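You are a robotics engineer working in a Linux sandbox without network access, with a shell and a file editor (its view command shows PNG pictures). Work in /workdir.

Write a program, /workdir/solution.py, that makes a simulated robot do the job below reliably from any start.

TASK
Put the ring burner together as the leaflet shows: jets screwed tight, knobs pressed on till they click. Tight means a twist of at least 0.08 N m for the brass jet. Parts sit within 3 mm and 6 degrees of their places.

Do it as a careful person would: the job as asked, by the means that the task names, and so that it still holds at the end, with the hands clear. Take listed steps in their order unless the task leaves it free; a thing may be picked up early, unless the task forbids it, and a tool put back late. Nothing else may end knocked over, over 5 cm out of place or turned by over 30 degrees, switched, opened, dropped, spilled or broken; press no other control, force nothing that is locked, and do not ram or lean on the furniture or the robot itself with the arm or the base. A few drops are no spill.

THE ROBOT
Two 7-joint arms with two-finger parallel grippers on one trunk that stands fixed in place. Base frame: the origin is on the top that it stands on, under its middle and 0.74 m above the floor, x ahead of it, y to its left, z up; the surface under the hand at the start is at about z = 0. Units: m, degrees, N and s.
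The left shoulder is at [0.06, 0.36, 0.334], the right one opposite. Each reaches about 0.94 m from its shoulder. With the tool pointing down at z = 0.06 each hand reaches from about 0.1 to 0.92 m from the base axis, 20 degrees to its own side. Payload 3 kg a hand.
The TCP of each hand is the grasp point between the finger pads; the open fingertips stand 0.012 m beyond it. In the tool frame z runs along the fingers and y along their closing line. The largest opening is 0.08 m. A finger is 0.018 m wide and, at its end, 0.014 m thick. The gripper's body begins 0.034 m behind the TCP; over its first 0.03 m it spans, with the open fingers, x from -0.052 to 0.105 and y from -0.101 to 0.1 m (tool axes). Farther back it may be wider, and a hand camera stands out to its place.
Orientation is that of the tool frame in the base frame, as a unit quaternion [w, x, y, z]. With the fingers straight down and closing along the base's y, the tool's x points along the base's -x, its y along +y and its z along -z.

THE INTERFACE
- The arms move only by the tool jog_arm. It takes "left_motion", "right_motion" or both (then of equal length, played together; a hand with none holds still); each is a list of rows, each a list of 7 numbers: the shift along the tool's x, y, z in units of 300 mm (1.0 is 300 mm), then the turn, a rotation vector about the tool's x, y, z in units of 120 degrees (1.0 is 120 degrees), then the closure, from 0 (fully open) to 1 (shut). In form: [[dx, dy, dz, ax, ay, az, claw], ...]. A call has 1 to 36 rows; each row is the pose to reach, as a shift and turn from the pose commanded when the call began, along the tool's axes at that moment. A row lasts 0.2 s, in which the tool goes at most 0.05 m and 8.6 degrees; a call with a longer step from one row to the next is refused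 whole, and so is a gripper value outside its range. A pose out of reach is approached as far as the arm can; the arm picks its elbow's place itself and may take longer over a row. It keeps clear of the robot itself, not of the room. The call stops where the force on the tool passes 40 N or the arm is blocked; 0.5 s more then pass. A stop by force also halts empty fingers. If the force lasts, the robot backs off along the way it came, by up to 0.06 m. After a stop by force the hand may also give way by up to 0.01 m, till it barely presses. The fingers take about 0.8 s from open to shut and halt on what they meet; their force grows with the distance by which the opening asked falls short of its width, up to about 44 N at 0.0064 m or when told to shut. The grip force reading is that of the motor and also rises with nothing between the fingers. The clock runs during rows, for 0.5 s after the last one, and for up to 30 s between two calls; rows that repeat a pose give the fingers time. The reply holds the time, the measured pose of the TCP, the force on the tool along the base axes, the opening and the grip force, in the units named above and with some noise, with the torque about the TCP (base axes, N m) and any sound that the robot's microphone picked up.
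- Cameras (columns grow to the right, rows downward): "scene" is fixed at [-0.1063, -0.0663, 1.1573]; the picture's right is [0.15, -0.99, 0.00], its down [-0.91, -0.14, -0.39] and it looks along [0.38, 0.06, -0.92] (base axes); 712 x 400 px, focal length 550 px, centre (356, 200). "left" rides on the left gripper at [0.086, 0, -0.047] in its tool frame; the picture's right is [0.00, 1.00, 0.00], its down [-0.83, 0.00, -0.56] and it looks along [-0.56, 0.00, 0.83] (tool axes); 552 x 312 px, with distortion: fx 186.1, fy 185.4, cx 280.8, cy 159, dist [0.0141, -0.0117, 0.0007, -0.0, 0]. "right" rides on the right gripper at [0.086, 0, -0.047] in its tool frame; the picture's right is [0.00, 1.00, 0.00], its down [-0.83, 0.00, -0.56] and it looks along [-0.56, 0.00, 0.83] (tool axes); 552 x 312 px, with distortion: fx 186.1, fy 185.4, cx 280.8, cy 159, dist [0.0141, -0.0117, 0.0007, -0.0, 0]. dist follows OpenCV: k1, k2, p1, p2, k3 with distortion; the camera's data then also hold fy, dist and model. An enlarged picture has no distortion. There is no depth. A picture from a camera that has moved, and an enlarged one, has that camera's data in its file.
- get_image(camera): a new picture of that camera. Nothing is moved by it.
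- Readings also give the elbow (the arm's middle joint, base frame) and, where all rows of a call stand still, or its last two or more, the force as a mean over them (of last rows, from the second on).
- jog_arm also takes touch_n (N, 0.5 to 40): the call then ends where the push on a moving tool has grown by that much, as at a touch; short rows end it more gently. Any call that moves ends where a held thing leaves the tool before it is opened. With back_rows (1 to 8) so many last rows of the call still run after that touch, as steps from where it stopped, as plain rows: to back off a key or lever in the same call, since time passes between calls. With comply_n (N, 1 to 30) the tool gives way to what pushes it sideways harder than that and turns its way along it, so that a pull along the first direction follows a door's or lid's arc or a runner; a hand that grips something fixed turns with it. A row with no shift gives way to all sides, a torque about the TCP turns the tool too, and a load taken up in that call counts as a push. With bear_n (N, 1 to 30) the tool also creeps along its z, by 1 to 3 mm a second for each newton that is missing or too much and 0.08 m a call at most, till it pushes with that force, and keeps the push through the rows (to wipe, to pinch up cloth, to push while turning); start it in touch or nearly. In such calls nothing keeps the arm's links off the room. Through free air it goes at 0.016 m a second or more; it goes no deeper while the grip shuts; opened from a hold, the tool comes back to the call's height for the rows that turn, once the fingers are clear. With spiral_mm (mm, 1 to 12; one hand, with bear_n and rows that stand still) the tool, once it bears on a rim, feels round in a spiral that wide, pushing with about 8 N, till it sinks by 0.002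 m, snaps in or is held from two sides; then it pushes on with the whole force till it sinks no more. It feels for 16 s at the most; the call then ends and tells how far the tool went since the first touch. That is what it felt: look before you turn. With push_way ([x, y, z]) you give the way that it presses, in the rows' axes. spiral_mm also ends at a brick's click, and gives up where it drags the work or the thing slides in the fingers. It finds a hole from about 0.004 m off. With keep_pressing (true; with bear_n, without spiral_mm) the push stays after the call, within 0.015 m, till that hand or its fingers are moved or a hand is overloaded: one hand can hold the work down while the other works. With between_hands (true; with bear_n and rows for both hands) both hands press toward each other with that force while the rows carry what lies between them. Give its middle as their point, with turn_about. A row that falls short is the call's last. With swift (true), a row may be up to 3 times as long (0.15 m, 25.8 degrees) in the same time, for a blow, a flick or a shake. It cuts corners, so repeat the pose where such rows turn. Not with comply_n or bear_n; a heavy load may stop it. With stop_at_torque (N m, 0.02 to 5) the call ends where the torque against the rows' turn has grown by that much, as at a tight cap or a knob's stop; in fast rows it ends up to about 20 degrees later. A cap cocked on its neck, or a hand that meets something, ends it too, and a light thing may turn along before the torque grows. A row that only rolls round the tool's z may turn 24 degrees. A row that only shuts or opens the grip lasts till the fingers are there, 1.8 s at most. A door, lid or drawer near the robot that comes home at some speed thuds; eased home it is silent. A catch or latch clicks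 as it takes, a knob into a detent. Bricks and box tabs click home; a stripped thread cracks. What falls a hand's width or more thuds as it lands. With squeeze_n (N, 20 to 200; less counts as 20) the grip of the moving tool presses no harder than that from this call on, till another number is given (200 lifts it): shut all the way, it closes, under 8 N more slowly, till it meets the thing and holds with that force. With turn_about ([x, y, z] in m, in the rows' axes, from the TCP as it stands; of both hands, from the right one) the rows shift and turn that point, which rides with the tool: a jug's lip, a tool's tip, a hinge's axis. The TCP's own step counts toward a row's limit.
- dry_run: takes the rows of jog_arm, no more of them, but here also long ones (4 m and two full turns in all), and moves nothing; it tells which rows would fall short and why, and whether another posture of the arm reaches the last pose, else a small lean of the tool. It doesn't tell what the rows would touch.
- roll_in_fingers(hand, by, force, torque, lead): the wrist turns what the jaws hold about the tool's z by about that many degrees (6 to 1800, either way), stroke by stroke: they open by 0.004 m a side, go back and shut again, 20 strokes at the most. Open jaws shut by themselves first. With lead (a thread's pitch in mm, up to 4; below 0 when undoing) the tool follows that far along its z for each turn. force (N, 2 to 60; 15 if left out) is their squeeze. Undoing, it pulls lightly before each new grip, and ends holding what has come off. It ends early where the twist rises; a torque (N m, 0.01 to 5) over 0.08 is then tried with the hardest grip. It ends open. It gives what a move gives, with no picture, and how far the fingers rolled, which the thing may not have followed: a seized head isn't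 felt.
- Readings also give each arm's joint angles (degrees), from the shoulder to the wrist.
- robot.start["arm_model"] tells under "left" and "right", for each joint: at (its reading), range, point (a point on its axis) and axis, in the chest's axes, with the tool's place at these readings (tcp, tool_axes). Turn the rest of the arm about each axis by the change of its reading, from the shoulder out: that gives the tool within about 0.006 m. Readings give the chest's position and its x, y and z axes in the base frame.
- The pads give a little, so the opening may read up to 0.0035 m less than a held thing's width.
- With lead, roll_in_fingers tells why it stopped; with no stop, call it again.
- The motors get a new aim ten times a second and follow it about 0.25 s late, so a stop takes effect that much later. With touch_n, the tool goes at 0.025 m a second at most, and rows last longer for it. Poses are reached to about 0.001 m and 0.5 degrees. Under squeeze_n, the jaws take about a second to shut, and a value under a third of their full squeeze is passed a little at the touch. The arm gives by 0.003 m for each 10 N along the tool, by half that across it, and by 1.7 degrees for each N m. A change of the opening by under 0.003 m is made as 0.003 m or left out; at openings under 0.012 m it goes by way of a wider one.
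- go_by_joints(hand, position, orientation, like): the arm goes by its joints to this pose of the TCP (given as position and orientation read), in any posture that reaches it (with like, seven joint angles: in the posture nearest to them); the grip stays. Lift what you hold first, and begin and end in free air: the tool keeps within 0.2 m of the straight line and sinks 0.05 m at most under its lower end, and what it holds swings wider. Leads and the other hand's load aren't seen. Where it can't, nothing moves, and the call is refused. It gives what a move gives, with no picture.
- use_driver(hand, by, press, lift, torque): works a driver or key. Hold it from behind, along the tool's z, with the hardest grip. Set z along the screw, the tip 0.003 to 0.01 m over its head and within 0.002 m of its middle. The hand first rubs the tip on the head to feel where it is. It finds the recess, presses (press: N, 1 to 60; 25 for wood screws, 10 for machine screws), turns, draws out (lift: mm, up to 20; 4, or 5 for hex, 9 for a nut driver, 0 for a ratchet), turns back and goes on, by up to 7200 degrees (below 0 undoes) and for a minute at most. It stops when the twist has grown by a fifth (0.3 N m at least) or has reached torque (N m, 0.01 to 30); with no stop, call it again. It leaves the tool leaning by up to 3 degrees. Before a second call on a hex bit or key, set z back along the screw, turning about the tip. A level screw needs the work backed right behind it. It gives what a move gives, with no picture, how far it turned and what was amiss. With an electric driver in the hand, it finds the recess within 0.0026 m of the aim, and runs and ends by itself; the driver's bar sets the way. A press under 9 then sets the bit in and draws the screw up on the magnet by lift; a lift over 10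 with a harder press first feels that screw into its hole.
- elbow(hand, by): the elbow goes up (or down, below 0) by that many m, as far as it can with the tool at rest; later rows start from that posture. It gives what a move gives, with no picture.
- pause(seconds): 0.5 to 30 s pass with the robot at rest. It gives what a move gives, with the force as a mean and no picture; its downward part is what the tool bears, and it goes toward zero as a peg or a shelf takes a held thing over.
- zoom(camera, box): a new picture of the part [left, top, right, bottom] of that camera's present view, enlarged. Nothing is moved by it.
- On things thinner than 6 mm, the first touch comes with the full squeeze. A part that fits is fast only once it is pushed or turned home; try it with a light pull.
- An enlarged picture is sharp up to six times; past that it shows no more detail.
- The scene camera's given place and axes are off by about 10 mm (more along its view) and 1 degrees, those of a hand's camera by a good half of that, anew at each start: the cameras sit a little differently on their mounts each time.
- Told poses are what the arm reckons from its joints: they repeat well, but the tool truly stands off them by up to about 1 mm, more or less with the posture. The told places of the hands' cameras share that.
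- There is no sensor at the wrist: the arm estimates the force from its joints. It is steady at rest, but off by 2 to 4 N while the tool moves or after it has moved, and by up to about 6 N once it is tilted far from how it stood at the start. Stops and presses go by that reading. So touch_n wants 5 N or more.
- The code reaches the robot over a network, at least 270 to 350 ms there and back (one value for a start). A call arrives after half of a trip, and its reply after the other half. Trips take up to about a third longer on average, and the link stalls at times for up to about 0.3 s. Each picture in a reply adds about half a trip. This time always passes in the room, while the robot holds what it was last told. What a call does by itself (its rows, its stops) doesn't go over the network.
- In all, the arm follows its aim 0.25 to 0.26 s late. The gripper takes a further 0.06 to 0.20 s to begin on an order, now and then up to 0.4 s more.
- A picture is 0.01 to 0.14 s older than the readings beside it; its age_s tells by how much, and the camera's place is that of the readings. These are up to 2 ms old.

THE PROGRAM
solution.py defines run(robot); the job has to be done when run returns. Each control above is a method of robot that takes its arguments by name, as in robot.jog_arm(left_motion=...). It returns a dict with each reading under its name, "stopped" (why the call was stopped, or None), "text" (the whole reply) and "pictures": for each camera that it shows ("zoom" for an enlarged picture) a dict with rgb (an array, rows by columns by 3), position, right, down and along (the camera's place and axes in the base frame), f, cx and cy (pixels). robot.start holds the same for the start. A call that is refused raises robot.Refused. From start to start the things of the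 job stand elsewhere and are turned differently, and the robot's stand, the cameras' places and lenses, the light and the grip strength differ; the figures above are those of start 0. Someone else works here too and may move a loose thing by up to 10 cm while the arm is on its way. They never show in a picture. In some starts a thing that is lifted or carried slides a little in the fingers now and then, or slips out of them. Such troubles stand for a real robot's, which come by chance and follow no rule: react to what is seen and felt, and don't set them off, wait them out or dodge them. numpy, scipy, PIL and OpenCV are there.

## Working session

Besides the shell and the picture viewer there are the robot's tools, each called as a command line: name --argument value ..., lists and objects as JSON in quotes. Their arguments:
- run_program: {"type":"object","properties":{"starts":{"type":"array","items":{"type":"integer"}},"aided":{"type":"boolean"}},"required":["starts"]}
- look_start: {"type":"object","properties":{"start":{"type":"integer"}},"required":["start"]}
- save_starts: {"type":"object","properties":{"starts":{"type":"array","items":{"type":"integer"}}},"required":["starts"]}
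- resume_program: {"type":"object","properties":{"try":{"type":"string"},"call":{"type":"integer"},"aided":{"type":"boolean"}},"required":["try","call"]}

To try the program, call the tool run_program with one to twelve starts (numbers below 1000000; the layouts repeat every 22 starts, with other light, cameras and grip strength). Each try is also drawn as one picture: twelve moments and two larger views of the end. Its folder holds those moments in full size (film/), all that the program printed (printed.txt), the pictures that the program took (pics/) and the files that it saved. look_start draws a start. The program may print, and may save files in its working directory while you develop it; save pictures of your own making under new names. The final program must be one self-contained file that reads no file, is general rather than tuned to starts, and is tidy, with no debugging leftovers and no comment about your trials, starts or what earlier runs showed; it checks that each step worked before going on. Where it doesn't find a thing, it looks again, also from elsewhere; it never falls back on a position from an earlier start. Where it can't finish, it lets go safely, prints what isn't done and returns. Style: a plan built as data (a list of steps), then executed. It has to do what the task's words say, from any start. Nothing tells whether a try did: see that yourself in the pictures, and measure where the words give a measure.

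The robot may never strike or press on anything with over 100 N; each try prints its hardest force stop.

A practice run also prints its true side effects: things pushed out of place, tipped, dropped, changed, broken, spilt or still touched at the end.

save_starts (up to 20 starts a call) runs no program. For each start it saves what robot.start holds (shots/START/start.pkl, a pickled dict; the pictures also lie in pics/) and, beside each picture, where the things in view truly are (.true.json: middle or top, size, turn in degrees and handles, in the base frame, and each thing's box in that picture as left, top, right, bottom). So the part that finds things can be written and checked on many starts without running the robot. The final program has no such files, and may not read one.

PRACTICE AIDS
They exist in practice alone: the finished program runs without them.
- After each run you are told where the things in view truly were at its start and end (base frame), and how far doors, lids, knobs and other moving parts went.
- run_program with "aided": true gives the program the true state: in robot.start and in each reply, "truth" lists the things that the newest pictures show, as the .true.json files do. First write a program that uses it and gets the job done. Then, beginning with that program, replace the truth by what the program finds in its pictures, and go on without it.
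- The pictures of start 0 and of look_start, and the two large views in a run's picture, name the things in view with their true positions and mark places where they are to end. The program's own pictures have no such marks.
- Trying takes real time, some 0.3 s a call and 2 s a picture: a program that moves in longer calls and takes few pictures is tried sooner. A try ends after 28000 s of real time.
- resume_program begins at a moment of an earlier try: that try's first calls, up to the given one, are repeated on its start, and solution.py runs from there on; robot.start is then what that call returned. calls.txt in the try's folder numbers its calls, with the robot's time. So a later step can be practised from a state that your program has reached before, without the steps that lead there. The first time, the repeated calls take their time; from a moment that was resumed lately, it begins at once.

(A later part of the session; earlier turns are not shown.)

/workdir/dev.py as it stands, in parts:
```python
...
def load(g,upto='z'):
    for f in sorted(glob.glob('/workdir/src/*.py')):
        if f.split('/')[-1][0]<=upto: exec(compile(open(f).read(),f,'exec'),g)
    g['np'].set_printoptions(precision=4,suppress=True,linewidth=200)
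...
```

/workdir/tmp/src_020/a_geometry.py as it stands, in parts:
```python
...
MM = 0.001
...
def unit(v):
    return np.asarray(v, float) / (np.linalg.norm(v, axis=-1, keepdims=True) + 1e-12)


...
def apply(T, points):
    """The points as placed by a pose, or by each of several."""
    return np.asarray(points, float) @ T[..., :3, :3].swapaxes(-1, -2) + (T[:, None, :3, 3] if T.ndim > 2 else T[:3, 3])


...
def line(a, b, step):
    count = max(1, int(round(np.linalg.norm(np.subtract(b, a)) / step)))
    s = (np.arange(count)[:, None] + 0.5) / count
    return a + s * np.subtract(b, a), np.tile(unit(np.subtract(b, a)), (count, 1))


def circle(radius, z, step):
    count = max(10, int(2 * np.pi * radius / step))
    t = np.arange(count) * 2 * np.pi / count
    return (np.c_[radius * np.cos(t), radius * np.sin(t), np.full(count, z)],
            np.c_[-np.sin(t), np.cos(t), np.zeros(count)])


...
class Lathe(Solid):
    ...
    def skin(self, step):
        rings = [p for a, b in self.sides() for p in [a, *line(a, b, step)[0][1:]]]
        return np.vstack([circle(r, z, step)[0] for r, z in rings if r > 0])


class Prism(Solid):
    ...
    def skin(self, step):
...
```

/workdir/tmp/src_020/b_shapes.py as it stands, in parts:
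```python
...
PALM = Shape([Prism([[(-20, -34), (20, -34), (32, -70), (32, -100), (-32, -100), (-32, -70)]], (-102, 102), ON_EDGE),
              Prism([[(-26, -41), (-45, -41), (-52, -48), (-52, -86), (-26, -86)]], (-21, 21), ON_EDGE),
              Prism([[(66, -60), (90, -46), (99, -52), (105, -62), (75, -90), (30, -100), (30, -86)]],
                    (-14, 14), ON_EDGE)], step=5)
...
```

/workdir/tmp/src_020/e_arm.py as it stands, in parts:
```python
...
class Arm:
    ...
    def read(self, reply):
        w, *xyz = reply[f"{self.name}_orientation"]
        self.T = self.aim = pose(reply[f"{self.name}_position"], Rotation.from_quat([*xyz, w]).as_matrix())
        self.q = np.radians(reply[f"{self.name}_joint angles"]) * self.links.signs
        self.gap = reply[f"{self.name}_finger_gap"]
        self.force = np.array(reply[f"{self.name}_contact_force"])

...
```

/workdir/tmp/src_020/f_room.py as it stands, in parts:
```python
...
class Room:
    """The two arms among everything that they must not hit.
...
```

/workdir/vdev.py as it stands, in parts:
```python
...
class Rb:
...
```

```bash
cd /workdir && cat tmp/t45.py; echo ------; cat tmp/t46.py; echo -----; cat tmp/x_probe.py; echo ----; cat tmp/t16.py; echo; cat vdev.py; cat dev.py
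```

```text
__name__='x'; exec(open('/workdir/tmp/t16.py').read())
kind=KINDS['knob']
r=[x for x in records('020',58) if x['n']==844 and x['tag']=='spot'][0]; job,arm,v=replay(r); room=job.room
for a in room.arms: a.q=Room.parked(a); a.T=a.aim=a.links.tool(a.q)
th=[t for t in room.things if t.kind is kind and np.allclose(t.T,r['pose'])][0]
th.T=pickle.load(open('data/found14.pkl','rb'))['knob']; th.T=min(th.T,key=lambda T:abs(T[1,3]+0.286)); print(th.T[:3,3],angle(th.T[:3,2],Z))
if sys.argv[1]=='first': room.things=[t for t in room.things if t.kind is not kind or t is th]
P=job.planner(kind,th); real=[b for b in P.bodies if b[0] is not BARRED]; bar=[b for b in P.bodies if b[0] is BARRED]
g=Grip(33.5,(7,10,13,16),range(-50,51,5),approaches=range(0,360,10),asides=((-6,0),(-3,0),(0,0),(3,0),(6,0)))
poses,lined,costs=grip_poses(g); C=th.T@poses; ok=(C[:,2,2]<-0.3)&(np.abs(C[:,2,1])<0.45); C=C[ok]; H=np.linalg.inv(C)@th.T
x,_,z=np.moveaxis(apply(H,np.outer(kind.spine,Z)*MM),-1,0)/MM; depth=np.minimum(9-abs(x),12-z).max(1); C=C[depth>3.5]; depth=depth[depth>3.5]
for sweep in 0,10,-10,20.5,-20.5:
    F=C@mm(y=sweep); gap=(33.5+2*(2.5+abs(sweep)))*MM; pal=PALM.skin(10*MM); res=[]
    b=np.concatenate([clearance(apply(f,pal),bar) for f in np.array_split(F,30)]); keep=b>0; F=F[keep]; b=b[keep]; d=depth[keep]
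    p=np.concatenate([clearance(apply(f,pal),real) for f in np.array_split(F,30)]); p=np.minimum(p,apply(F,pal)[...,2].min(1)); keep=p>0.002; F,b,p,d=F[keep],b[keep],p[keep],d[keep]
    if not len(F): print(sweep,'none'); continue
    fp=apply(F,finger_points(gap)); f=np.minimum(clearance(fp,real+[(kind.shape,th.T)]),fp[...,2].min(1)); keep=f>0.0007; F,b,p,d,f=F[keep],b[keep],p[keep],d[keep],f[keep]
    for a in room.arms:
        if not len(F): continue
        q,st=room.postures(a,F); sc=np.where(np.isfinite(st),np.minimum(b-0.003,p),-1)
        for i in np.argsort(-sc)[:3]:
            if sc[i]>-1: print(sweep,a.name[0],f'bar {b[i]*1000:.1f} palm {p[i]*1000:.1f} fing {f[i]*1000:.1f} depth {d[i]:.1f} strain {st[i]:.1f}',(F[i,:3,3]*1000).round(),'z',F[i,:3,2].round(2),'x',F[i,:3,0].round(2),np.degrees(q[i]).round())
------
exec(open('/workdir/vdev.py').read())
from collections import Counter
D=pickle.load(open('runs/021_start14/probe.pkl','rb')); rb=Rb(); rb.start=pickle.load(open('data/survey14.pkl','rb'))['start']; room=Room(rb)
base=room.arms[1].links.shoulder*(1,1,0); rows=[]; C=Counter(); pal=PALM.skin(3*MM)
for d in D:
    m=re.search(r'\(row (\d+): ([^;]*); short by ([\d.]+) m and ([\d.]+)',d['text'])
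    C[d['arm'],m[2] if m else d['text'][:30], bool(m and int(m[1])>2)]+=1
    if not m or int(m[1])<=2 or 'body' not in m[2]: continue
    k=int(m[1])-1; T=d['path'][k]; dirn=unit((T[:3,3]-base)*(1,1,0)); T=shifted(T,dirn*float(m[3])); arm=room.arms[d['arm']=='right']
    q=arm.links.trace(d['q'],between(arm.links.tool(d['q']),T,15*MM))
    if q is None: continue
    rows.append(dict(arm=d['arm'],T=T,q=q[-1],oq=d['oq'],short=float(m[3]),deg=float(m[4])))
print(C); pickle.dump(rows,open('tmp/probe_rows.pkl','wb'))
im=np.full((700,1500,3),255,np.uint8)
for r in rows:
    arm=room.arms[r['arm']=='right']; P=apply(r['T'],pal)-base; c=BARRED.distance(P); i=c.argmin(); rad=np.hypot(*P[i,:2]); ac=room.arm_clearance(arm,r['q'][None],r['oq'])[0]
    r.update(c=c[i],at=pal[i],z=P[i,2],b=np.degrees(np.arctan2(P[i,1],P[i,0])),ac=ac)
    col=(0,0,255) if pal[i,0]>0.05 else (0,160,0) if pal[i,0]<-0.035 else (255,0,0)
    for k,x in enumerate((P[i,2]*2000+20,(r['b']+60)*3,ac*5000+200)):
        cv2.circle(im,(int(np.clip(x,0,499))+500*k,int(350-c[i]*8000)),3,col,-1 if r['arm']=='left' else 1)
for y in range(-40,41,10): cv2.line(im,(0,350-8*y),(1500,350-8*y),(200,200,200) if y else (0,0,0)); cv2.putText(im,str(y),(2,348-8*y),0,0.4,(0,0,0))
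for k in (500,1000): cv2.line(im,(k,0),(k,700),(0,0,0))
cv2.imwrite('tmp/v.png',im); print(len(rows),Counter(r['short'] for r in rows))
-----
import pickle,re
def run(robot):
    room=Room(robot); L,R=room.arms; rng=np.random.default_rng(1); out=[]
    for arm,count in ((L,700),(R,500)):
        o=room.other(arm); o.swing(Room.parked(o))
        base=R.links.shoulder*(1,1,0)
        for batch in range(count//50):
            while True:
                b=np.radians(rng.uniform(-20,75) if arm is L else rng.uniform(-40,75)); d=np.array([np.cos(b),np.sin(b),0]); yaw=rng.uniform(0,360); tilt=rng.uniform(-50,50)
                H=pose(base+0.24*d+0.3*Z,pointing_down(yaw,tilt))
                if H[:3,2]@d>(0.1 if arm is L else -0.25): continue
                q,c=room.postures(arm,H[None])
                if np.isfinite(c[0]) and Passage(room,arm,room.bodies()+room.barred,arm.gap,beside=o.q).route(arm.q,q[0]) is not None: break
            try: room.travel(arm,q[0],0.044)
            except Setback as e: print(e); continue
            for k in range(50):
                bb=b+rng.normal(0,0.2); d=np.array([np.cos(bb),np.sin(bb),0]); Rk=pointing_down(yaw+rng.normal(0,20),tilt+rng.normal(0,10)); z=rng.uniform(0.015,0.13)
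                pal=PALM.skin(6*MM)@Rk.T
                rs=np.arange(0.3,0.03,-0.001); near=np.array([np.hypot(*(pal+r*d)[:,:2].T).min() for r in rs]); r0=rs[np.argmax(near<0.135)] if (near<0.135).any() else 0.12
                path=[pose(base+(r0+0.02)*d+z*Z,Rk)]+[pose(base+(r0-0.002*i)*d+z*Z,Rk) for i in range(35)]
                try: txt=robot.dry_run(**arm.motion(path))['text']
                except robot.Refused as e: txt='REF '+str(e)
                out.append(dict(arm=arm.name,q=arm.q,oq=o.q,path=np.array(path),text=txt))
        pickle.dump(out,open('probe.pkl','wb'))
    print(len(out)); print(out[0]['text']); print(out[-1]['text'])
----
exec(open('/workdir/vdev.py').read())
import os; exec(os.environ.get('SET',''))
def world(s):
    r,arms,V,tr,Fs=calibrated(s,['none']); job=Job(r,build_plan()); room=job.room; room.arms=list(arms.values()); room.board=room.frame=blend(*Fs.values(),[.5])[0]
    for a in room.arms: a.q=Room.parked(a); a.T=a.aim=a.links.tool(a.q)
    for name,Ts in pickle.load(open(f'data/found{s}.pkl','rb')).items():
        for T in Ts:
            room.things.append(Thing(KINDS[name],T))
            if name=='pan support': room.holders.append(resting(HOLDER, swing(T[:3, 2], Z) @ T[:3, :3], np.r_[T[:2, 3], BOARD_TOP]))
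    return job,room
def go(room,m,held=None):
    """checks the route; returns number of stops"""
    arm=m.arm; o=room.other(arm); r=''
    if room.passage(o).route(room.passage(o).raised(o.q),Room.parked(o)) is None: r='NOPARK'
    o.q=Room.parked(o); o.T=o.links.tool(o.q); P=room.passage(arm); q0=P.raised(arm.q); st=P.route(q0,m.q); r=r or (('VIA' if P.route(q0,Room.parked(arm)) and P.route(Room.parked(arm),m.q) else 'NOROUTE') if st is None else len(st))
    arm.q=m.q; arm.T=arm.aim=arm.links.tool(m.q); return r
if __name__=='__main__':
  for s in map(int,sys.argv[1:]):
    job,room=world(s); t0=time.time(); out=[]
    for step in job.plan.values():
        t=time.time(); txt=''
        if os.environ.get('ONLY') and os.environ['ONLY'] not in step.name:
            th=job.loose(step.kind)[0]; th.T=job.seat(step); th.fitted=True; job.done[step.name]=th; continue
        for k in range(5):
            things=job.loose(step.kind); m,th=job.taking(things)
            if m is None:
                o=job.in_the_way(things); txt+=f' BLOCKED at {things[0].T[:3,3].round(3)} t{angle(things[0].T[:3,2],Z):.0f} by {o and o.kind.name}'
                if o is None: th=things[0]; break
                m,th=job.taking([o])
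            arm=m.arm; arm.gap=m.gap; r=go(room,m); arm.held,arm.held_at,arm.held_width=th,m.held_at,m.width; arm.gap=m.width; T0=th.T; th.T=None
            txt+=f' {arm.name[0]}{m.cost:.0f}'+(f'/t{angle(m.final[:3,2],-Z):.0f}' if m.final[2,2]>-.99 else '')+(f' R{r}' if r!=1 else '')+(' SWEEP' if m.gap-m.width>.019 else '')
            m2=job.seating(arm) if th.kind is step.kind else None
            if m2: r=go(room,m2); txt+=(f' R{r}' if r!=1 else ''); arm.held=None; break
            m2,aim=job.planner(th.kind).parking(arm,True); forced=0
            if not m2: txt+=' NOPLACE'; arm.held=None; break
            r=go(room,m2); txt+=f' down{aim}{"!"*forced}'+(f' R{r}' if r!=1 else ''); th.T=come_to_rest(th.kind,m2.final@arm.held_at,aim); arm.held=None
        th.T=job.seat(step); th.fitted=True; job.done[step.name]=th
        out.append(f'{step.kind.name[-7:]}{txt}'+(f' {time.time()-t:.0f}s' if time.time()-t>25 else ''))
    print('==',s,f'{time.time()-t0:.0f}s','|'.join(out),flush=True)

import sys; sys.path.insert(0,'/workdir')
import dev,pickle,time,types; dev.load(globals())
class Rb:
    class Refused(Exception): pass
def mkview(p,arms):
    p=dict(p); p['rgb']=cv2.imdecode(p['rgb'],1) if p['rgb'].ndim<3 else p['rgb']; a=arms[p['hand']]; a.T,a.q,a.gap=p['T'],p['q'],p['gap']
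    v=View(p,a); v.rgb=p['rgb']; v.tag=p['tag']; v.p=p; return v
def survey(s,tags=None):
    d=pickle.load(open(f'/workdir/data/survey{s}.pkl','rb')); r=Rb(); r.start=d['start']; arms={h:Arm(r,h) for h in('left','right')}
    return r,arms,[mkview(p,arms) for p in d['log'] if tags is None or p['tag'] in tags],d['truth']
def bright(im,sc=1):
    im=(255*np.clip(im/np.percentile(im,99.5),0,1)**0.75).astype(np.uint8)
    return cv2.resize(im,None,fx=sc,fy=sc,interpolation=cv2.INTER_CUBIC) if sc!=1 else im
def overlay(v,items,sc=2,bodies=()):
    im=bright(v.rgb,sc).copy()
    for sh,T,*c in items:
        p,t=sh.edges(apply(inverse(T),v.eye)); P=apply(T,p); P=P[v.sees(P,bodies)]; u=(v.project(P)+0.5)*sc-0.5
        for a in np.round(u).astype(int): im[a[1]:a[1]+1+(sc>2),a[0]:a[0]+1+(sc>2)]=c[0] if c else (0,255,0)
    return im
def crop(v,sh,T,size=300,extra=(),bodies=()):
    m=apply(T,sh.middle); c=v.project(m); r=sh.radius*v.scale(m)*1.25
    sc=int(max(1,min(6,round(size/2/r)))); im=overlay(v,[(sh,T),*extra],sc,bodies); c=(np.clip(c,0,v.size)*sc).astype(int)+size; im=cv2.copyMakeBorder(im,size,size,size,size,cv2.BORDER_CONSTANT)
    return im[c[1]-size//2:c[1]+size//2,c[0]-size//2:c[0]+size//2].copy()
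def fy(tr): return [t for t in tr if t['name']=='burner frame'][0]['centre'][1]
def vec(T): return np.r_[T[:3,3]*1000,np.degrees(spin_vector(T[:3,:3]))].round(2)
def tune(make,par,free,obs,reaches=(1.5,1.0,0.7,0.5,0.4),sig=1.0):
    """obs: list of dict(views,T,prior,expected,bodies). refines named dims (mm) of make(**par)"""
    par=dict(par)
    def alledges(sh,eye):
        f=[(apply(s.at,p),t@s.at[:3,:3].T) for s in sh.solids+sh.bores for p,t in [s.creases(0.2*MM)]]
        return joined(f)
    for reach in reaches:
        sh=make(**par); alts=[]
        for k in free:
            q=dict(par); q[k]+=0.05; alts.append(make(**q))
        base=alledges(sh,None); tb=cKDTree(np.c_[base[0],base[1]*2e-3])
        fine=[alledges(a,None) for a in alts]; trees=[cKDTree(np.c_[p,t*2e-3]) for p,t in fine]
        n=len(free); A=np.eye(n)/sig**2; B=np.zeros(n); rs=[]
        for o in obs:
            T,_=fit(sh,o['T'],o['views'],o['prior'],o.get('bodies',()),o.get('expected'),reaches=(reach,)); o['T']=T
            H=np.zeros((6+n,6+n)); g=np.zeros(6+n); H[:6,:6]=o['prior']
            if o.get('expected') is not None: g[:6]=-o['prior']@offset(sh,T,o['expected'])
            for v in o['views']:
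                P,Tn=v.outline(sh,T,o.get('bodies',()))
                if len(P)<13: continue
                i,e,w,sl=v.matches(sh,T,(P,Tn),reach*MM); J=np.zeros((len(i),6+n)); J[:,:3]=sl; J[:,3:6]=np.cross((P[i]-sh.middle)@T[:3,:3].T,sl)
                eye=apply(inverse(T),v.eye); F=np.c_[P,Tn*2e-3]; oncrease=tb.query(F)[0]<0.25*MM
                for k,a in enumerate(alts):
                    j=trees[k].query(F)[1]; D=fine[k][0][j]-P; tt=fine[k][1][j]
                    if not oncrease.all():
                        c=[(apply(s.at,p),t@s.at[:3,:3].T) for s in a.solids for p,t in s.contours(apply(s.back,eye),sh.step)]
                        if c:
                            cp,ct=joined(c); j=cKDTree(cp).query(P[~oncrease])[1]; D[~oncrease]=cp[j]-P[~oncrease]; tt[~oncrease]=ct[j]
                    D-=tt*np.sum(D*tt,1)[:,None]; D[np.linalg.norm(D,axis=1)>0.12*MM]=0
                    J[:,6+k]=np.sum((D[i]@T[:3,:3].T)*sl,1)/0.05
                H+=J.T@(J*w[:,None]); g+=J.T@(w*e); rs.append((np.sum(w*e**2),w.sum()))
            K=H[6:,:6]@np.linalg.inv(H[:6,:6]); A+=H[6:,6:]-K@H[:6,6:]; B+=g[6:]-K@g[:6]
        x=np.linalg.solve(A,B)*1.3
        for k,d in zip(free,x): par[k]=round(float(par[k]+d),2)
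        rs=np.sum(rs,0); print(reach,'rms',round(np.sqrt(rs[0]/rs[1]),3),'w',round(rs[1]),' '.join(f'{k}={par[k]}' for k in free),flush=True)
    return par

def calibrated(s,tags=None):
    r,arms,V,tr=survey(s,tags); Fs={}
    for h,a in arms.items(): a.mount,Fs[h]=pickle.load(open(f'/workdir/data/mount{s}{h}.pkl','rb'))
    return r,arms,V,tr,Fs
def closeups():
    r,arms,V,tr,Fs=calibrated(0,['none']); out={}
    for run in ('006','009'):
        for p in pickle.load(open(f'/workdir/runs/{run}_start0/log.pkl','rb')):
            if p['f']<200: continue
            p=dict(p,T=np.eye(4),q=Room.parked(arms[p['hand']])); out.setdefault(p['tag'],[]).append(mkview(p,arms))
    return out,Fs

import json,glob
def records(run,s):
    R=pickle.load(open(f'/workdir/runs/{run}_start{s}/views.pkl','rb'))
    ref=[int(l.split()[0]) for l in open(f'/workdir/runs/{run}_start{s}/log.txt') if 'REFUSED' in l]
    for r in R: r['dir']=f'/workdir/runs/{run}_start{s}'; r['s']=s; r['m']=r['n']-sum(k<=r['n'] for k in ref)
    return R
def replay(r,back=0):
    """(job,arm,view) of a logged record; back: an earlier picture at the same pose"""
    rb=Rb(); rb.start=pickle.load(open(f'/workdir/data/survey{r["s"]%22}.pkl','rb'))['start']; job=Job(rb,build_plan()); room=job.room; arm=room.arms[r['hand']=='right']
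    arm.T,arm.q,arm.gap,arm.mount=r['T'],r['q'],r['gap'],r['mount']; room.other(arm).q=r['oq']; room.frame=r['frame']; room.board=r.get('board',r['frame']); room.holders=r['holders']
    room.things=[Thing(KINDS[k],T,f) for k,T,f in r['things']]
    if r['held']: arm.held=Thing(KINDS[r['held'][0]],None); arm.held_at=r['held'][1]
    zs=[int(l.split()[0]) for l in open(r['dir']+'/calls.txt') if 'zoom' in l]; fs=sorted(glob.glob(r['dir']+'/pics/*_zoom.json'),key=lambda f:int(f.split('/')[-1].split('_')[0]))
    f=fs[sum(z<=r['m'] for z in zs)-1-back]; p=json.load(open(f)); p['rgb']=cv2.imread(f[:-4]+'png')[:,:,::-1].copy()
    v=View(p,arm); v.rgb=p['rgb']; return job,arm,v
def sheet(recs,out,cols=3,sc=1,plain=False):
    ims=[]
    for r in recs:
        job,arm,v=replay(r,1 if r['tag']=='seat' else 0)
        im=overlay(v,[(KINDS[r['kind']].shape,r['pose'])] if r['pose'] is not None and not plain else [],sc).copy()
        cv2.putText(im,f"{r['s']}:{r['n']} {r['tag']} {r['kind']}",(4,14),0,0.5,(255,255,0)); ims.append(im)
    dev.montage(out,ims,cols)
def topdown(room,out,centre=(0.36,-0.1),half=0.7,extra=(),size=900):
    im=np.full((size,size,3),255,np.uint8); P=[]
    for sh,T in list(room.bodies())+list(extra):
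        if sh is WALL: continue
        p=apply(T,sh.skin(4*MM if sh not in(BOARD,LEAFLET) else 12*MM)); P.append(p[(p[:,2]<0.25)&(p[:,2]>-0.001)])
    P=np.vstack(P); P=P[np.argsort(P[:,2])]; col=cv2.applyColorMap((np.clip(P[:,2]/0.14,0,1)*255).astype(np.uint8)[:,None],cv2.COLORMAP_JET)[:,0]
    uv=np.c_[(centre[1]-P[:,1])/half,(centre[0]-P[:,0])/half]*size/2+size/2
    for (u,v),c in zip(uv.astype(int),col): cv2.circle(im,(int(u),int(v)),max(1,int(0.002/half*size/2)),tuple(map(int,c)),-1)
    if out: cv2.imwrite(out,im)
    return im

import re
def run_views(run,s,first,last):
    """(job, views) of the zooms between two calls of a run; the room is that of the last record before"""
    R=records(run,s); r=[x for x in R if x['n']<first][-1]; job,_,_=replay(r); room=job.room
    for a in room.arms:
        a.mount=[x for x in R if x['hand']==a.name][0]['mount']; a.held=None
    d=r['dir']; zs=[int(l.split()[0]) for l in open(d+'/calls.txt') if 'zoom' in l]
    fs=sorted(glob.glob(d+'/pics/*_zoom.json'),key=lambda f:int(f.split('/')[-1].split('_')[0]))
    qs={}
    for l in open(d+'/log.txt'):
        m=re.match(r'\s*(\d+)\s+\S+\s+\. go_b (\w).* q(\S+) off',l)
        if m: qs[int(m[1])]=(m[2],np.radians([float(x) for x in m[3].split(',')]))
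    V=[]
    for n,f in zip(zs,fs):
        if first<=n<=last:
            h,q=qs[max(k for k in qs if k<n)]; a=room.arms[h=='r']; a.q=q*a.links.signs; a.gap=0.08
            p=json.load(open(f)); p['rgb']=cv2.imread(f[:-4]+'png')[:,:,::-1].copy(); v=View(p,a); v.rgb=p['rgb']; v.n=n; V.append(v)
    return job,V
"""dev helpers: load modules into one namespace; python dev.py [extra files] builds solution.py"""
import glob,pickle,sys,time,json
def source(upto='z'):
    return '\n\n'.join(open(f).read().rstrip('\n')+'\n' for f in sorted(glob.glob('/workdir/src/*.py')) if f.split('/')[-1][0]<=upto)
def load(g,upto='z'):
    for f in sorted(glob.glob('/workdir/src/*.py')):
        if f.split('/')[-1][0]<=upto: exec(compile(open(f).read(),f,'exec'),g)
    g['np'].set_printoptions(precision=4,suppress=True,linewidth=200)
def montage(out,ims,cols):
    import numpy as np,cv2
    H=max(i.shape[0] for i in ims);W=max(i.shape[1] for i in ims)
    M=np.zeros(((len(ims)+cols-1)//cols*H,cols*W,3),np.uint8)
    for k,i in enumerate(ims): M[k//cols*H:k//cols*H+i.shape[0],k%cols*W:k%cols*W+i.shape[1]]=i
    cv2.imwrite(out,M[:,:,::-1])
if __name__=='__main__':
    s=source()+''.join('\n\n'+open(f).read() for f in sys.argv[1:])
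    compile(s,'solution.py','exec'); open('/workdir/solution.py','w').write(s); print(len(s.splitlines()),'lines')
```

```bash
cd /workdir && export OMP_NUM_THREADS=1 OPENBLAS_NUM_THREADS=1 && cat > tmp/t47.py <<'E'
exec(open('/workdir/vdev.py').read())
rows=[r for r in pickle.load(open('tmp/probe_rows.pkl','rb'))]
rb=Rb(); rb.start=pickle.load(open('data/survey14.pkl','rb'))['start']; room=Room(rb)
base=room.arms[1].links.shoulder*(1,1,0)
L=[r for r in rows if r['arm']=='left']
print(len(L),Counter((r['short'],r['deg']) for r in L).most_common(8))
pal=PALM.skin(3*MM)
for r in L:
    P=apply(r['T'],pal)-base; rad=np.hypot(P[:,0],P[:,1]); i=rad.argmin(); r['rad']=rad[i]; r['at']=pal[i]; r['z']=P[i,2]; r['b']=np.degrees(np.arctan2(P[i,1],P[i,0]))
    r['n']=r['T'][:3,:3].T@(-unit(P[i]*(1,1,0)))
# plot: direction in tool frame (azimuth, elevation) coloured by rad
im=np.full((900,1440,3),255,np.uint8)
for r in L:
    az=np.degrees(np.arctan2(r['n'][1],r['n'][0])); el=np.degrees(np.arcsin(r['n'][2])); v=np.clip((r['rad']*1000-88)/28,0,1)
    c=cv2.applyColorMap(np.uint8([[v*255]]),cv2.COLORMAP_JET)[0,0]
    cv2.circle(im,(int((abs(az))*4),int(225-el*4)),5,tuple(map(int,c)),-1)
    cv2.circle(im,(int(720+(r['b']+60)*4),int(440-r['z']*1600)),5,tuple(map(int,c)),-1)
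    cv2.circle(im,(int(abs(az)*4),int(890-(r['rad']*1000-80)*10)),3,(0,0,255) if r['z']<0.1 else (0,160,0) if r['z']<0.16 else (255,0,0),-1)
    cv2.circle(im,(int(720+(r['b']+60)*4),int(890-(r['rad']*1000-80)*10)),3,(0,0,255) if r['z']<0.1 else (0,160,0) if r['z']<0.16 else (255,0,0),-1)
for k in range(80,125,10): cv2.line(im,(0,890-(k-80)*10),(1440,890-(k-80)*10),(180,180,180)); cv2.putText(im,str(k),(2,888-(k-80)*10),0,0.4,(0,0,0))
cv2.imwrite('tmp/v.png',im)
E
python tmp/t47.py; python -c "
import pickle
D=pickle.load(open('/workdir/runs/021_start14/probe.pkl','rb'))
for d in D[::170]: print(d['text'])"
```

```text
510 [((0.004, 0.0), 249), ((0.005, 0.0), 137), ((0.003, 0.0), 124)]
left hand would fall short: row 26, 27, 28, 29, 30, 31, 32, 33, 34, 35, 36 (row 26: the arm would meet the robot's body; short by 0.004 m and 0.0 degrees; no clear posture reaches the last pose from here; it does with the tool turned by [-25.0, -17.0, 0.0] degrees about the base axes)
left hand would fall short: row 1, 2, 3, 4, 5, 6, 7, 8, 9, 10, 11, 12, 13, 14, 15, 16, 17, 18, 19, 20, 21, 22, 23, 24, 25, 26, 27, 28, 29, 30, 31, 32, 33, 34, 35, 36 (row 1: the arm is stretched; short by 0.131 m and 5.0 degrees; no clear posture reaches the last pose from here; it does with the tool turned by [-28.0, 10.0, -2.0] degrees about the base axes)
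left hand would fall short: row 35, 36 (row 35: the arm would meet the robot's body; short by 0.005 m and 0.0 degrees; no clear posture reaches the last pose from here; it does with the tool turned by [-6.0, -14.0, 0.0] degrees about the base axes)
left hand would fall short: row 25, 26, 27, 28, 29, 30, 31, 32, 33, 34, 35, 36 (row 25: the arm would meet the robot's body; short by 0.003 m and 0.0 degrees; no clear posture reaches the last pose from here; it does with the tool turned by [-9.0, 7.0, 10.0] degrees about the base axes)
left hand would fall short: row 26, 27, 28, 29, 30, 31, 32, 33, 34, 35, 36 (row 26: the arm would meet the robot's body; short by 0.005 m and 0.0 degrees; no clear posture reaches the last pose from here; it does with the tool turned by [-11.0, 23.0, -15.0] degrees about the base axes)
right hand would fall short: row 9, 10, 11, 12, 13, 14, 15, 16, 17, 18, 19, 20, 21, 22, 23, 24, 25, 26, 27, 28, 29, 30, 31, 32, 33, 34, 35, 36 (row 9: joint 4, 7 at its end (1 is at the shoulder); short by 0.004 m and 0.0 degrees; no clear posture reaches the last pose from here)
right hand would fall short: row 10, 11, 12, 13, 14, 15, 16, 17, 18, 19, 20, 21, 22, 23, 24, 25, 26, 27, 28, 29, 30, 31, 32, 33, 34, 35, 36 (row 10: the arm would meet the robot's body; short by 0.005 m and 0.0 degrees; no clear posture reaches the last pose from here)
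right hand would fall short: row 10, 11, 12, 13, 14, 15, 16, 17, 18, 19, 20, 21, 22, 23, 24, 25, 26, 27, 28, 29, 30, 31, 32, 33, 34, 35, 36 (row 10: joint 4, 7 at its end (1 is at the shoulder); short by 0.003 m and 0.0 degrees; no clear posture reaches the last pose from here)
```

View /workdir/tmp/v.png

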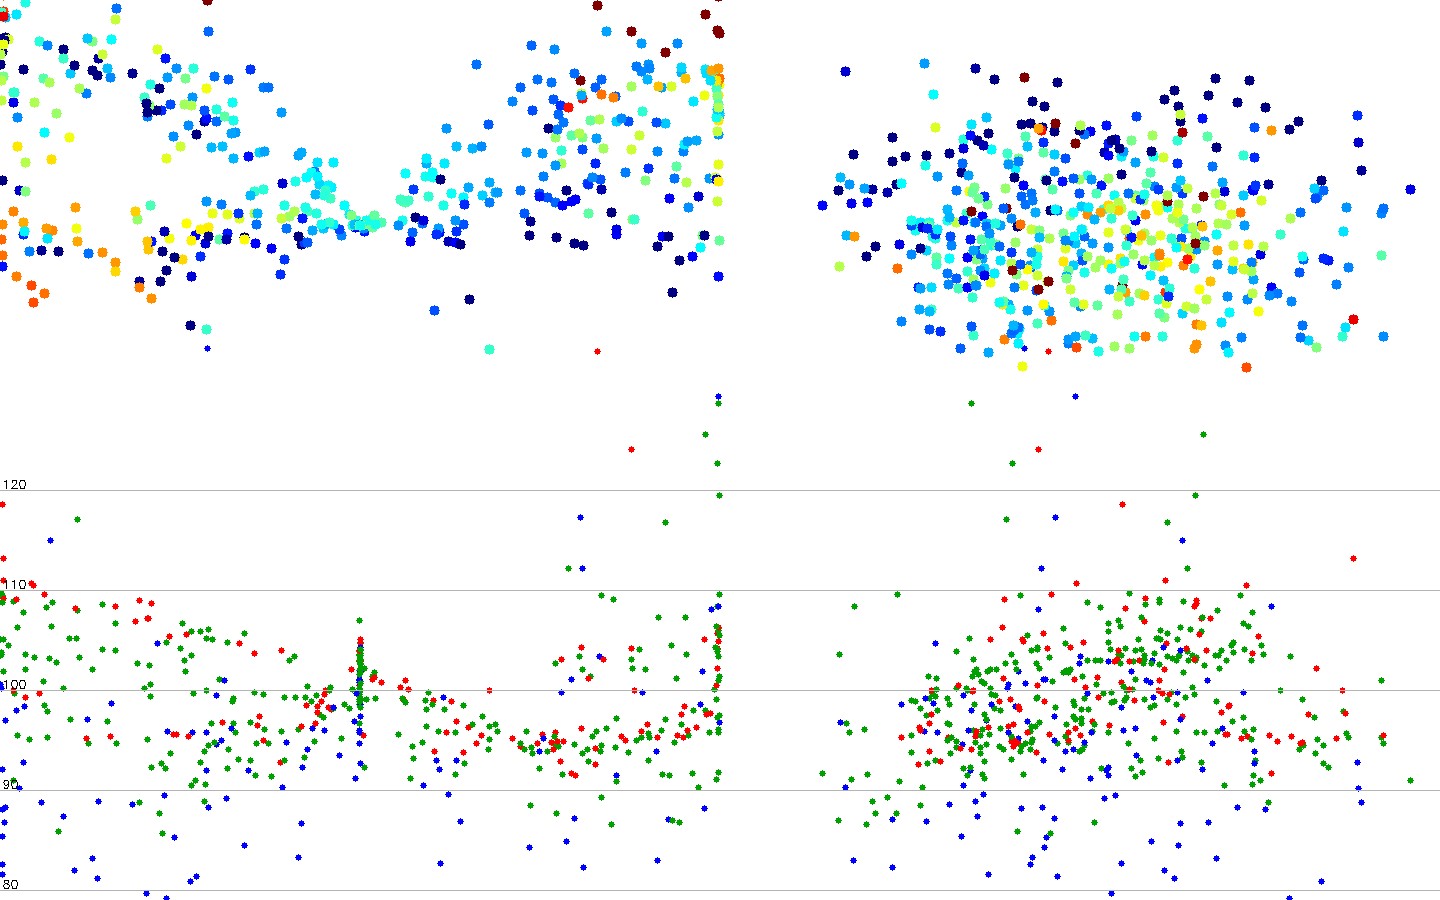

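```bash
cd /workdir && export OMP_NUM_THREADS=1 OPENBLAS_NUM_THREADS=1 && (python tmp/t45.py first > tmp/o1 2>&1 & python tmp/t45.py second > tmp/o2 2>&1; wait; cat tmp/o1; echo; cat tmp/o2); python - <<'E'
import pickle,numpy as np
for s in range(22):
    K=pickle.load(open(f'/workdir/data/found{s}.pkl','rb'))
    out=[]
    for k,Ts in K.items():
        for T in Ts:
            d=min(np.hypot(T[0,3]-0.06,abs(T[1,3])-0.36),9)
            if d<0.2: out.append(f'{k}({T[0,3]:.3f},{T[1,3]:.3f}) d{d*1000:.0f} t{np.degrees(np.arccos(T[2,2])):.0f}')
    print(s,*out)
E
```

```text
[ 0.1751 -0.2856  0.0053] 18.702947573960113
0 l bar 2.4 palm 2.4 fing 2.6 depth 5.4 strain 1.2 [ 173. -282.   28.] z [-0.22 -0.28 -0.94] x [ 0.87  0.38 -0.32] [-54.  46. -25. 111.   0.  15.  85.]
0 l bar 2.0 palm 5.4 fing 2.6 depth 5.3 strain 1.2 [ 175. -284.   28.] z [-0.36 -0.1  -0.93] x [ 0.92  0.1  -0.37] [-50.  50. -29. 101.   0.  35. 103.]
0 l bar 0.8 palm 2.0 fing 2.6 depth 4.9 strain 2.0 [ 171. -285.   30.] z [-0.44  0.01 -0.9 ] x [ 0.9  -0.03 -0.44] [-49.  54. -31.  94.   0.  47. 112.]
0 r bar 2.4 palm 2.4 fing 2.6 depth 5.4 strain 5.1 [ 173. -282.   28.] z [-0.22 -0.28 -0.94] x [ 0.87  0.38 -0.32] [ 31.  28.  18. 156. 152. -20.  52.]
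0 r bar 2.0 palm 5.4 fing 2.6 depth 5.3 strain 5.9 [ 175. -284.   28.] z [-0.36 -0.1  -0.93] x [ 0.92  0.1  -0.37] [-11.  35.  46. 159. 135. -25.  74.]
0 r bar 0.8 palm 2.0 fing 2.6 depth 4.9 strain 7.2 [ 171. -285.   30.] z [-0.44  0.01 -0.9 ] x [ 0.9  -0.03 -0.44] [-26.  41.  52. 158. 134. -28.  74.]
10 l bar 3.2 palm 2.2 fing 2.6 depth 5.3 strain 1.2 [ 177. -293.   29.] z [-0.33 -0.21 -0.92] x [ 0.9   0.23 -0.38] [-48.  50. -30. 104.   0.  26.  96.]
10 l bar 2.4 palm 4.0 fing 2.6 depth 5.4 strain 1.3 [ 178. -291.   30.] z [-0.22 -0.28 -0.94] x [ 0.87  0.38 -0.32] [-54.  47. -24. 109.   0.  16.  85.]
10 l bar 2.0 palm 2.5 fing 2.6 depth 5.1 strain 1.4 [ 176. -291.   32.] z [-0.17 -0.36 -0.92] x [ 0.8   0.5  -0.34] [-56.  46. -23. 112.   0.   7.  76.]
10 r bar 3.2 palm 2.2 fing 2.6 depth 5.3 strain 6.4 [ 177. -293.   29.] z [-0.33 -0.21 -0.92] x [ 0.9   0.23 -0.38] [ -2.  34.  42. 158. 134. -27.  70.]
10 r bar 2.4 palm 4.0 fing 2.6 depth 5.4 strain 5.4 [ 178. -291.   30.] z [-0.22 -0.28 -0.94] x [ 0.87  0.38 -0.32] [ 31.  27.  16. 157. 152. -20.  49.]
10 r bar 2.0 palm 2.5 fing 2.6 depth 5.1 strain 5.3 [ 176. -291.   32.] z [-0.17 -0.36 -0.92] x [ 0.8   0.5  -0.34] [ 42.  28.  11. 156. 152. -22.  47.]
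-10 l bar 6.4 palm 3.9 fing 2.6 depth 5.3 strain 0.8 [ 173. -274.   28.] z [-0.36 -0.1  -0.93] x [ 0.92  0.1  -0.37] [-49.  49. -29. 104.   0.  33. 104.]
-10 l bar 5.2 palm 8.5 fing 2.6 depth 5.3 strain 1.7 [ 175. -276.   28.] z [-0.36  0.01 -0.93] x [ 0.93 -0.03 -0.36] [-52.  50. -26.  98.   0.  43. 111.]
-10 l bar 6.0 palm 2.0 fing 2.6 depth 4.9 strain 1.7 [ 172. -275.   30.] z [-0.44  0.01 -0.9 ] x [ 0.9  -0.03 -0.44] [-48.  52. -31.  96.   0.  46. 112.]
-10 r bar 6.4 palm 3.9 fing 2.6 depth 5.3 strain 5.7 [ 173. -274.   28.] z [-0.36 -0.1  -0.93] x [ 0.92  0.1  -0.37] [-10.  36.  47. 158. 134. -25.  76.]
-10 r bar 5.2 palm 8.5 fing 2.6 depth 5.3 strain 5.9 [ 175. -276.   28.] z [-0.36  0.01 -0.93] x [ 0.93 -0.03 -0.36] [-19.  35.  50. 160. 135. -22.  77.]
-10 r bar 6.0 palm 2.0 fing 2.6 depth 4.9 strain 7.0 [ 172. -275.   30.] z [-0.44  0.01 -0.9 ] x [ 0.9  -0.03 -0.44] [-25.  42.  53. 157. 134. -28.  76.]
20.5 l bar 5.6 palm 2.5 fing 2.6 depth 5.4 strain 1.1 [ 185. -297.   32.] z [-0.17 -0.36 -0.92] x [ 0.8   0.5  -0.34] [-55.  47. -23. 110.   0.   8.  76.]
20.5 l bar 2.4 palm 5.7 fing 2.6 depth 5.4 strain 1.4 [ 183. -300.   31.] z [-0.22 -0.28 -0.94] x [ 0.87  0.38 -0.32] [-54.  47. -24. 106.   0.  17.  85.]
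20.5 l bar 2.0 palm 5.2 fing 2.6 depth 5.3 strain 1.3 [ 180. -303.   30.] z [-0.33 -0.21 -0.92] x [ 0.9   0.23 -0.38] [-49.  51. -30. 102.   0.  27.  96.]
20.5 r bar 5.6 palm 2.5 fing 2.6 depth 5.4 strain 5.2 [ 185. -297.   32.] z [-0.17 -0.36 -0.92] x [ 0.8   0.5  -0.34] [ 42.  28.   9. 156. 152. -22.  44.]
20.5 r bar 2.4 palm 5.7 fing 2.6 depth 5.4 strain 5.5 [ 183. -300.   31.] z [-0.22 -0.28 -0.94] x [ 0.87  0.38 -0.32] [ 30.  27.  14. 157. 152. -20.  47.]
20.5 r bar 2.0 palm 5.2 fing 2.6 depth 5.3 strain 6.4 [ 180. -303.   30.] z [-0.33 -0.21 -0.92] x [ 0.9   0.23 -0.38] [ -3.  33.  40. 158. 134. -27.  68.]
-20.5 l bar 7.2 palm 7.4 fing 2.6 depth 5.4 strain 1.1 [ 171. -264.   27.] z [-0.28 -0.09 -0.96] x [ 0.95  0.11 -0.28] [-54.  45. -24. 107.   0.  30. 101.]
-20.5 l bar 6.4 palm 3.4 fing 2.6 depth 5.4 strain 0.7 [ 168. -264.   26.] z [-0.25 -0.19 -0.95] x [ 0.92  0.25 -0.3 ] [-53.  45. -25. 112.   0.  21.  93.]
-20.5 l bar 5.6 palm 8.5 fing 2.6 depth 5.3 strain 1.5 [ 175. -265.   28.] z [-0.36  0.01 -0.93] x [ 0.93 -0.03 -0.36] [-51.  49. -27. 100.   0.  42. 111.]
-20.5 r bar 7.2 palm 7.4 fing 2.6 depth 5.4 strain 5.1 [ 171. -264.   27.] z [-0.28 -0.09 -0.96] x [ 0.95  0.11 -0.28] [  1.  29.  44. 160. 136. -19.  80.]
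-20.5 r bar 6.4 palm 3.4 fing 2.6 depth 5.4 strain 4.8 [ 168. -264.   26.] z [-0.25 -0.19 -0.95] x [ 0.92  0.25 -0.3 ] [ 10.  30.  40. 159. 135. -21.  79.]
-20.5 r bar 5.6 palm 8.5 fing 2.6 depth 5.3 strain 5.9 [ 175. -265.   28.] z [-0.36  0.01 -0.93] x [ 0.93 -0.03 -0.36] [-18.  36.  52. 159. 135. -22.  80.]

[ 0.1751 -0.2856  0.0053] 18.702947573960113
0 l bar 2.4 palm 2.4 fing 2.6 depth 5.4 strain 1.2 [ 173. -282.   28.] z [-0.22 -0.28 -0.94] x [ 0.87  0.38 -0.32] [-54.  46. -25. 111.   0.  15.  85.]
0 r bar 2.4 palm 2.4 fing 2.6 depth 5.4 strain 5.1 [ 173. -282.   28.] z [-0.22 -0.28 -0.94] x [ 0.87  0.38 -0.32] [ 31.  28.  18. 156. 152. -20.  52.]
10 l bar 2.4 palm 3.8 fing 2.6 depth 5.4 strain 1.3 [ 178. -291.   30.] z [-0.22 -0.28 -0.94] x [ 0.87  0.38 -0.32] [-54.  47. -24. 109.   0.  16.  85.]
10 l bar 2.0 palm 2.5 fing 2.6 depth 5.1 strain 1.4 [ 176. -291.   32.] z [-0.17 -0.36 -0.92] x [ 0.8   0.5  -0.34] [-56.  46. -23. 112.   0.   7.  76.]
10 r bar 2.4 palm 3.8 fing 2.6 depth 5.4 strain 5.4 [ 178. -291.   30.] z [-0.22 -0.28 -0.94] x [ 0.87  0.38 -0.32] [ 31.  27.  16. 157. 152. -20.  49.]
10 r bar 2.0 palm 2.5 fing 2.6 depth 5.1 strain 5.3 [ 176. -291.   32.] z [-0.17 -0.36 -0.92] x [ 0.8   0.5  -0.34] [ 42.  28.  11. 156. 152. -22.  47.]
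-10 l bar 5.2 palm 2.8 fing 2.6 depth 5.3 strain 1.7 [ 175. -276.   28.] z [-0.36  0.01 -0.93] x [ 0.93 -0.03 -0.36] [-52.  50. -26.  98.   0.  43. 111.]
-10 l bar 0.8 palm 2.6 fing 2.6 depth 5.4 strain 2.3 [ 175. -276.   28.] z [-0.28  0.01 -0.96] x [ 0.96 -0.03 -0.28] [-58.  47. -21.  99.   0.  41. 109.]
-10 r bar 5.2 palm 2.8 fing 2.6 depth 5.3 strain 5.9 [ 175. -276.   28.] z [-0.36  0.01 -0.93] x [ 0.93 -0.03 -0.36] [-19.  35.  50. 160. 135. -22.  77.]
-10 r bar 0.8 palm 2.6 fing 2.6 depth 5.4 strain 6.1 [ 175. -276.   28.] z [-0.28  0.01 -0.96] x [ 0.96 -0.03 -0.28] [  27.   23.  -17.  163. -137.  -15.  -30.]
20.5 l bar 5.6 palm 2.5 fing 2.6 depth 5.4 strain 1.1 [ 185. -297.   32.] z [-0.17 -0.36 -0.92] x [ 0.8   0.5  -0.34] [-55.  47. -23. 110.   0.   8.  76.]
20.5 l bar 2.4 palm 3.8 fing 2.6 depth 5.4 strain 1.4 [ 183. -300.   31.] z [-0.22 -0.28 -0.94] x [ 0.87  0.38 -0.32] [-54.  47. -24. 106.   0.  17.  85.]
20.5 l bar 1.6 palm 4.6 fing 2.6 depth 5.1 strain 1.3 [ 182. -299.   34.] z [-0.17 -0.36 -0.92] x [ 0.8   0.5  -0.34] [-56.  46. -23. 110.   0.   9.  76.]
20.5 r bar 5.6 palm 2.5 fing 2.6 depth 5.4 strain 5.2 [ 185. -297.   32.] z [-0.17 -0.36 -0.92] x [ 0.8   0.5  -0.34] [ 42.  28.   9. 156. 152. -22.  44.]
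20.5 r bar 2.4 palm 3.8 fing 2.6 depth 5.4 strain 5.5 [ 183. -300.   31.] z [-0.22 -0.28 -0.94] x [ 0.87  0.38 -0.32] [ 30.  27.  14. 157. 152. -20.  47.]
20.5 r bar 1.6 palm 4.6 fing 2.6 depth 5.1 strain 5.2 [ 182. -299.   34.] z [-0.17 -0.36 -0.92] x [ 0.8   0.5  -0.34] [ 42.  27.   9. 157. 152. -22.  45.]
-20.5 l bar 6.4 palm 3.4 fing 2.6 depth 5.4 strain 0.7 [ 168. -264.   26.] z [-0.25 -0.19 -0.95] x [ 0.92  0.25 -0.3 ] [-53.  45. -25. 112.   0.  21.  93.]
-20.5 l bar 5.6 palm 2.6 fing 2.6 depth 5.3 strain 1.5 [ 175. -265.   28.] z [-0.36  0.01 -0.93] x [ 0.93 -0.03 -0.36] [-51.  49. -27. 100.   0.  42. 111.]
-20.5 l bar 3.6 palm 2.4 fing 2.6 depth 7.6 strain 0.9 [ 165. -265.   25.] z [-0.25 -0.19 -0.95] x [ 0.92  0.25 -0.3 ] [-53.  45. -25. 111.   0.  21.  93.]
-20.5 r bar 6.4 palm 3.4 fing 2.6 depth 5.4 strain 4.8 [ 168. -264.   26.] z [-0.25 -0.19 -0.95] x [ 0.92  0.25 -0.3 ] [ 10.  30.  40. 159. 135. -21.  79.]
-20.5 r bar 5.6 palm 2.6 fing 2.6 depth 5.3 strain 5.9 [ 175. -265.   28.] z [-0.36  0.01 -0.93] x [ 0.93 -0.03 -0.36] [-18.  36.  52. 159. 135. -22.  80.]
-20.5 r bar 3.6 palm 2.4 fing 2.6 depth 7.6 strain 4.9 [ 165. -265.   25.] z [-0.25 -0.19 -0.95] x [ 0.92  0.25 -0.3 ] [ 12.  30.  39. 160. 135. -21.  79.]
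0 collar(0.202,0.397) d147 t23 tube(0.175,0.266) d149 t90
1 knob(0.183,-0.320) d130 t26 tube(0.154,0.209) d178 t0
2 collar(0.178,-0.248) d163 t18 knob(0.177,-0.489) d174 t21
3 collar(0.218,0.297) d170 t0 knob(0.209,-0.419) d160 t0 tube(0.142,0.235) d150 t0
4 knob(0.158,-0.492) d165 t0 knob(0.242,-0.439) d199 t0 tube(0.148,-0.230) d157 t0
5 collar(0.140,0.229) d153 t0 knob(0.138,-0.199) d179 t0 tube(0.210,0.246) d188 t1
6 knob(0.176,-0.206) d193 t20 tube(0.201,0.289) d158 t0
7 collar(0.205,0.295) d159 t25 knob(0.149,-0.226) d161 t0 knob(0.185,-0.475) d169 t27
8 knob(0.129,-0.241) d138 t0 knob(0.181,-0.410) d131 t24
9 collar(0.189,0.394) d133 t19 knob(0.146,-0.232) d154 t0 knob(0.201,-0.270) d167 t0 tube(0.169,0.193) d199 t94
10 knob(0.153,-0.455) d133 t0 knob(0.213,-0.449) d177 t0
11 knob(0.173,-0.457) d149 t0 knob(0.168,-0.272) d139 t0
12 collar(0.124,0.218) d155 t0 knob(0.166,-0.240) d160 t0 tube(0.191,0.281) d153 t1
13 collar(0.220,0.302) d170 t0 knob(0.135,-0.196) d180 t0 tube(0.147,0.258) d134 t0
14 knob(0.175,-0.286) d137 t19
15 knob(0.163,-0.460) d144 t0 knob(0.140,-0.217) d164 t0 cup(0.151,0.197) d187 t0
16 knob(0.162,-0.272) d135 t0 knob(0.214,-0.332) d157 t0 tube(0.130,0.199) d175 t0 tube(0.167,0.287) d129 t0 cup(0.147,-0.188) d193 t0
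17 collar(0.212,0.414) d161 t18 collar(0.130,0.236) d143 t0
18 collar(0.168,-0.268) d142 t0 knob(0.157,-0.444) d129 t0
19 collar(0.192,0.343) d133 t0 knob(0.197,-0.309) d146 t0 tube(0.164,0.515) d186 t0 tube(0.148,0.266) d128 t0 tube(0.145,0.439) d116 t0
20 collar(0.197,0.280) d159 t0 collar(0.172,0.412) d123 t15
21 collar(0.206,0.341) d147 t0 collar(0.182,0.246) d167 t21 knob(0.188,-0.385) d130 t44 tube(0.129,0.179) d193 t0
```

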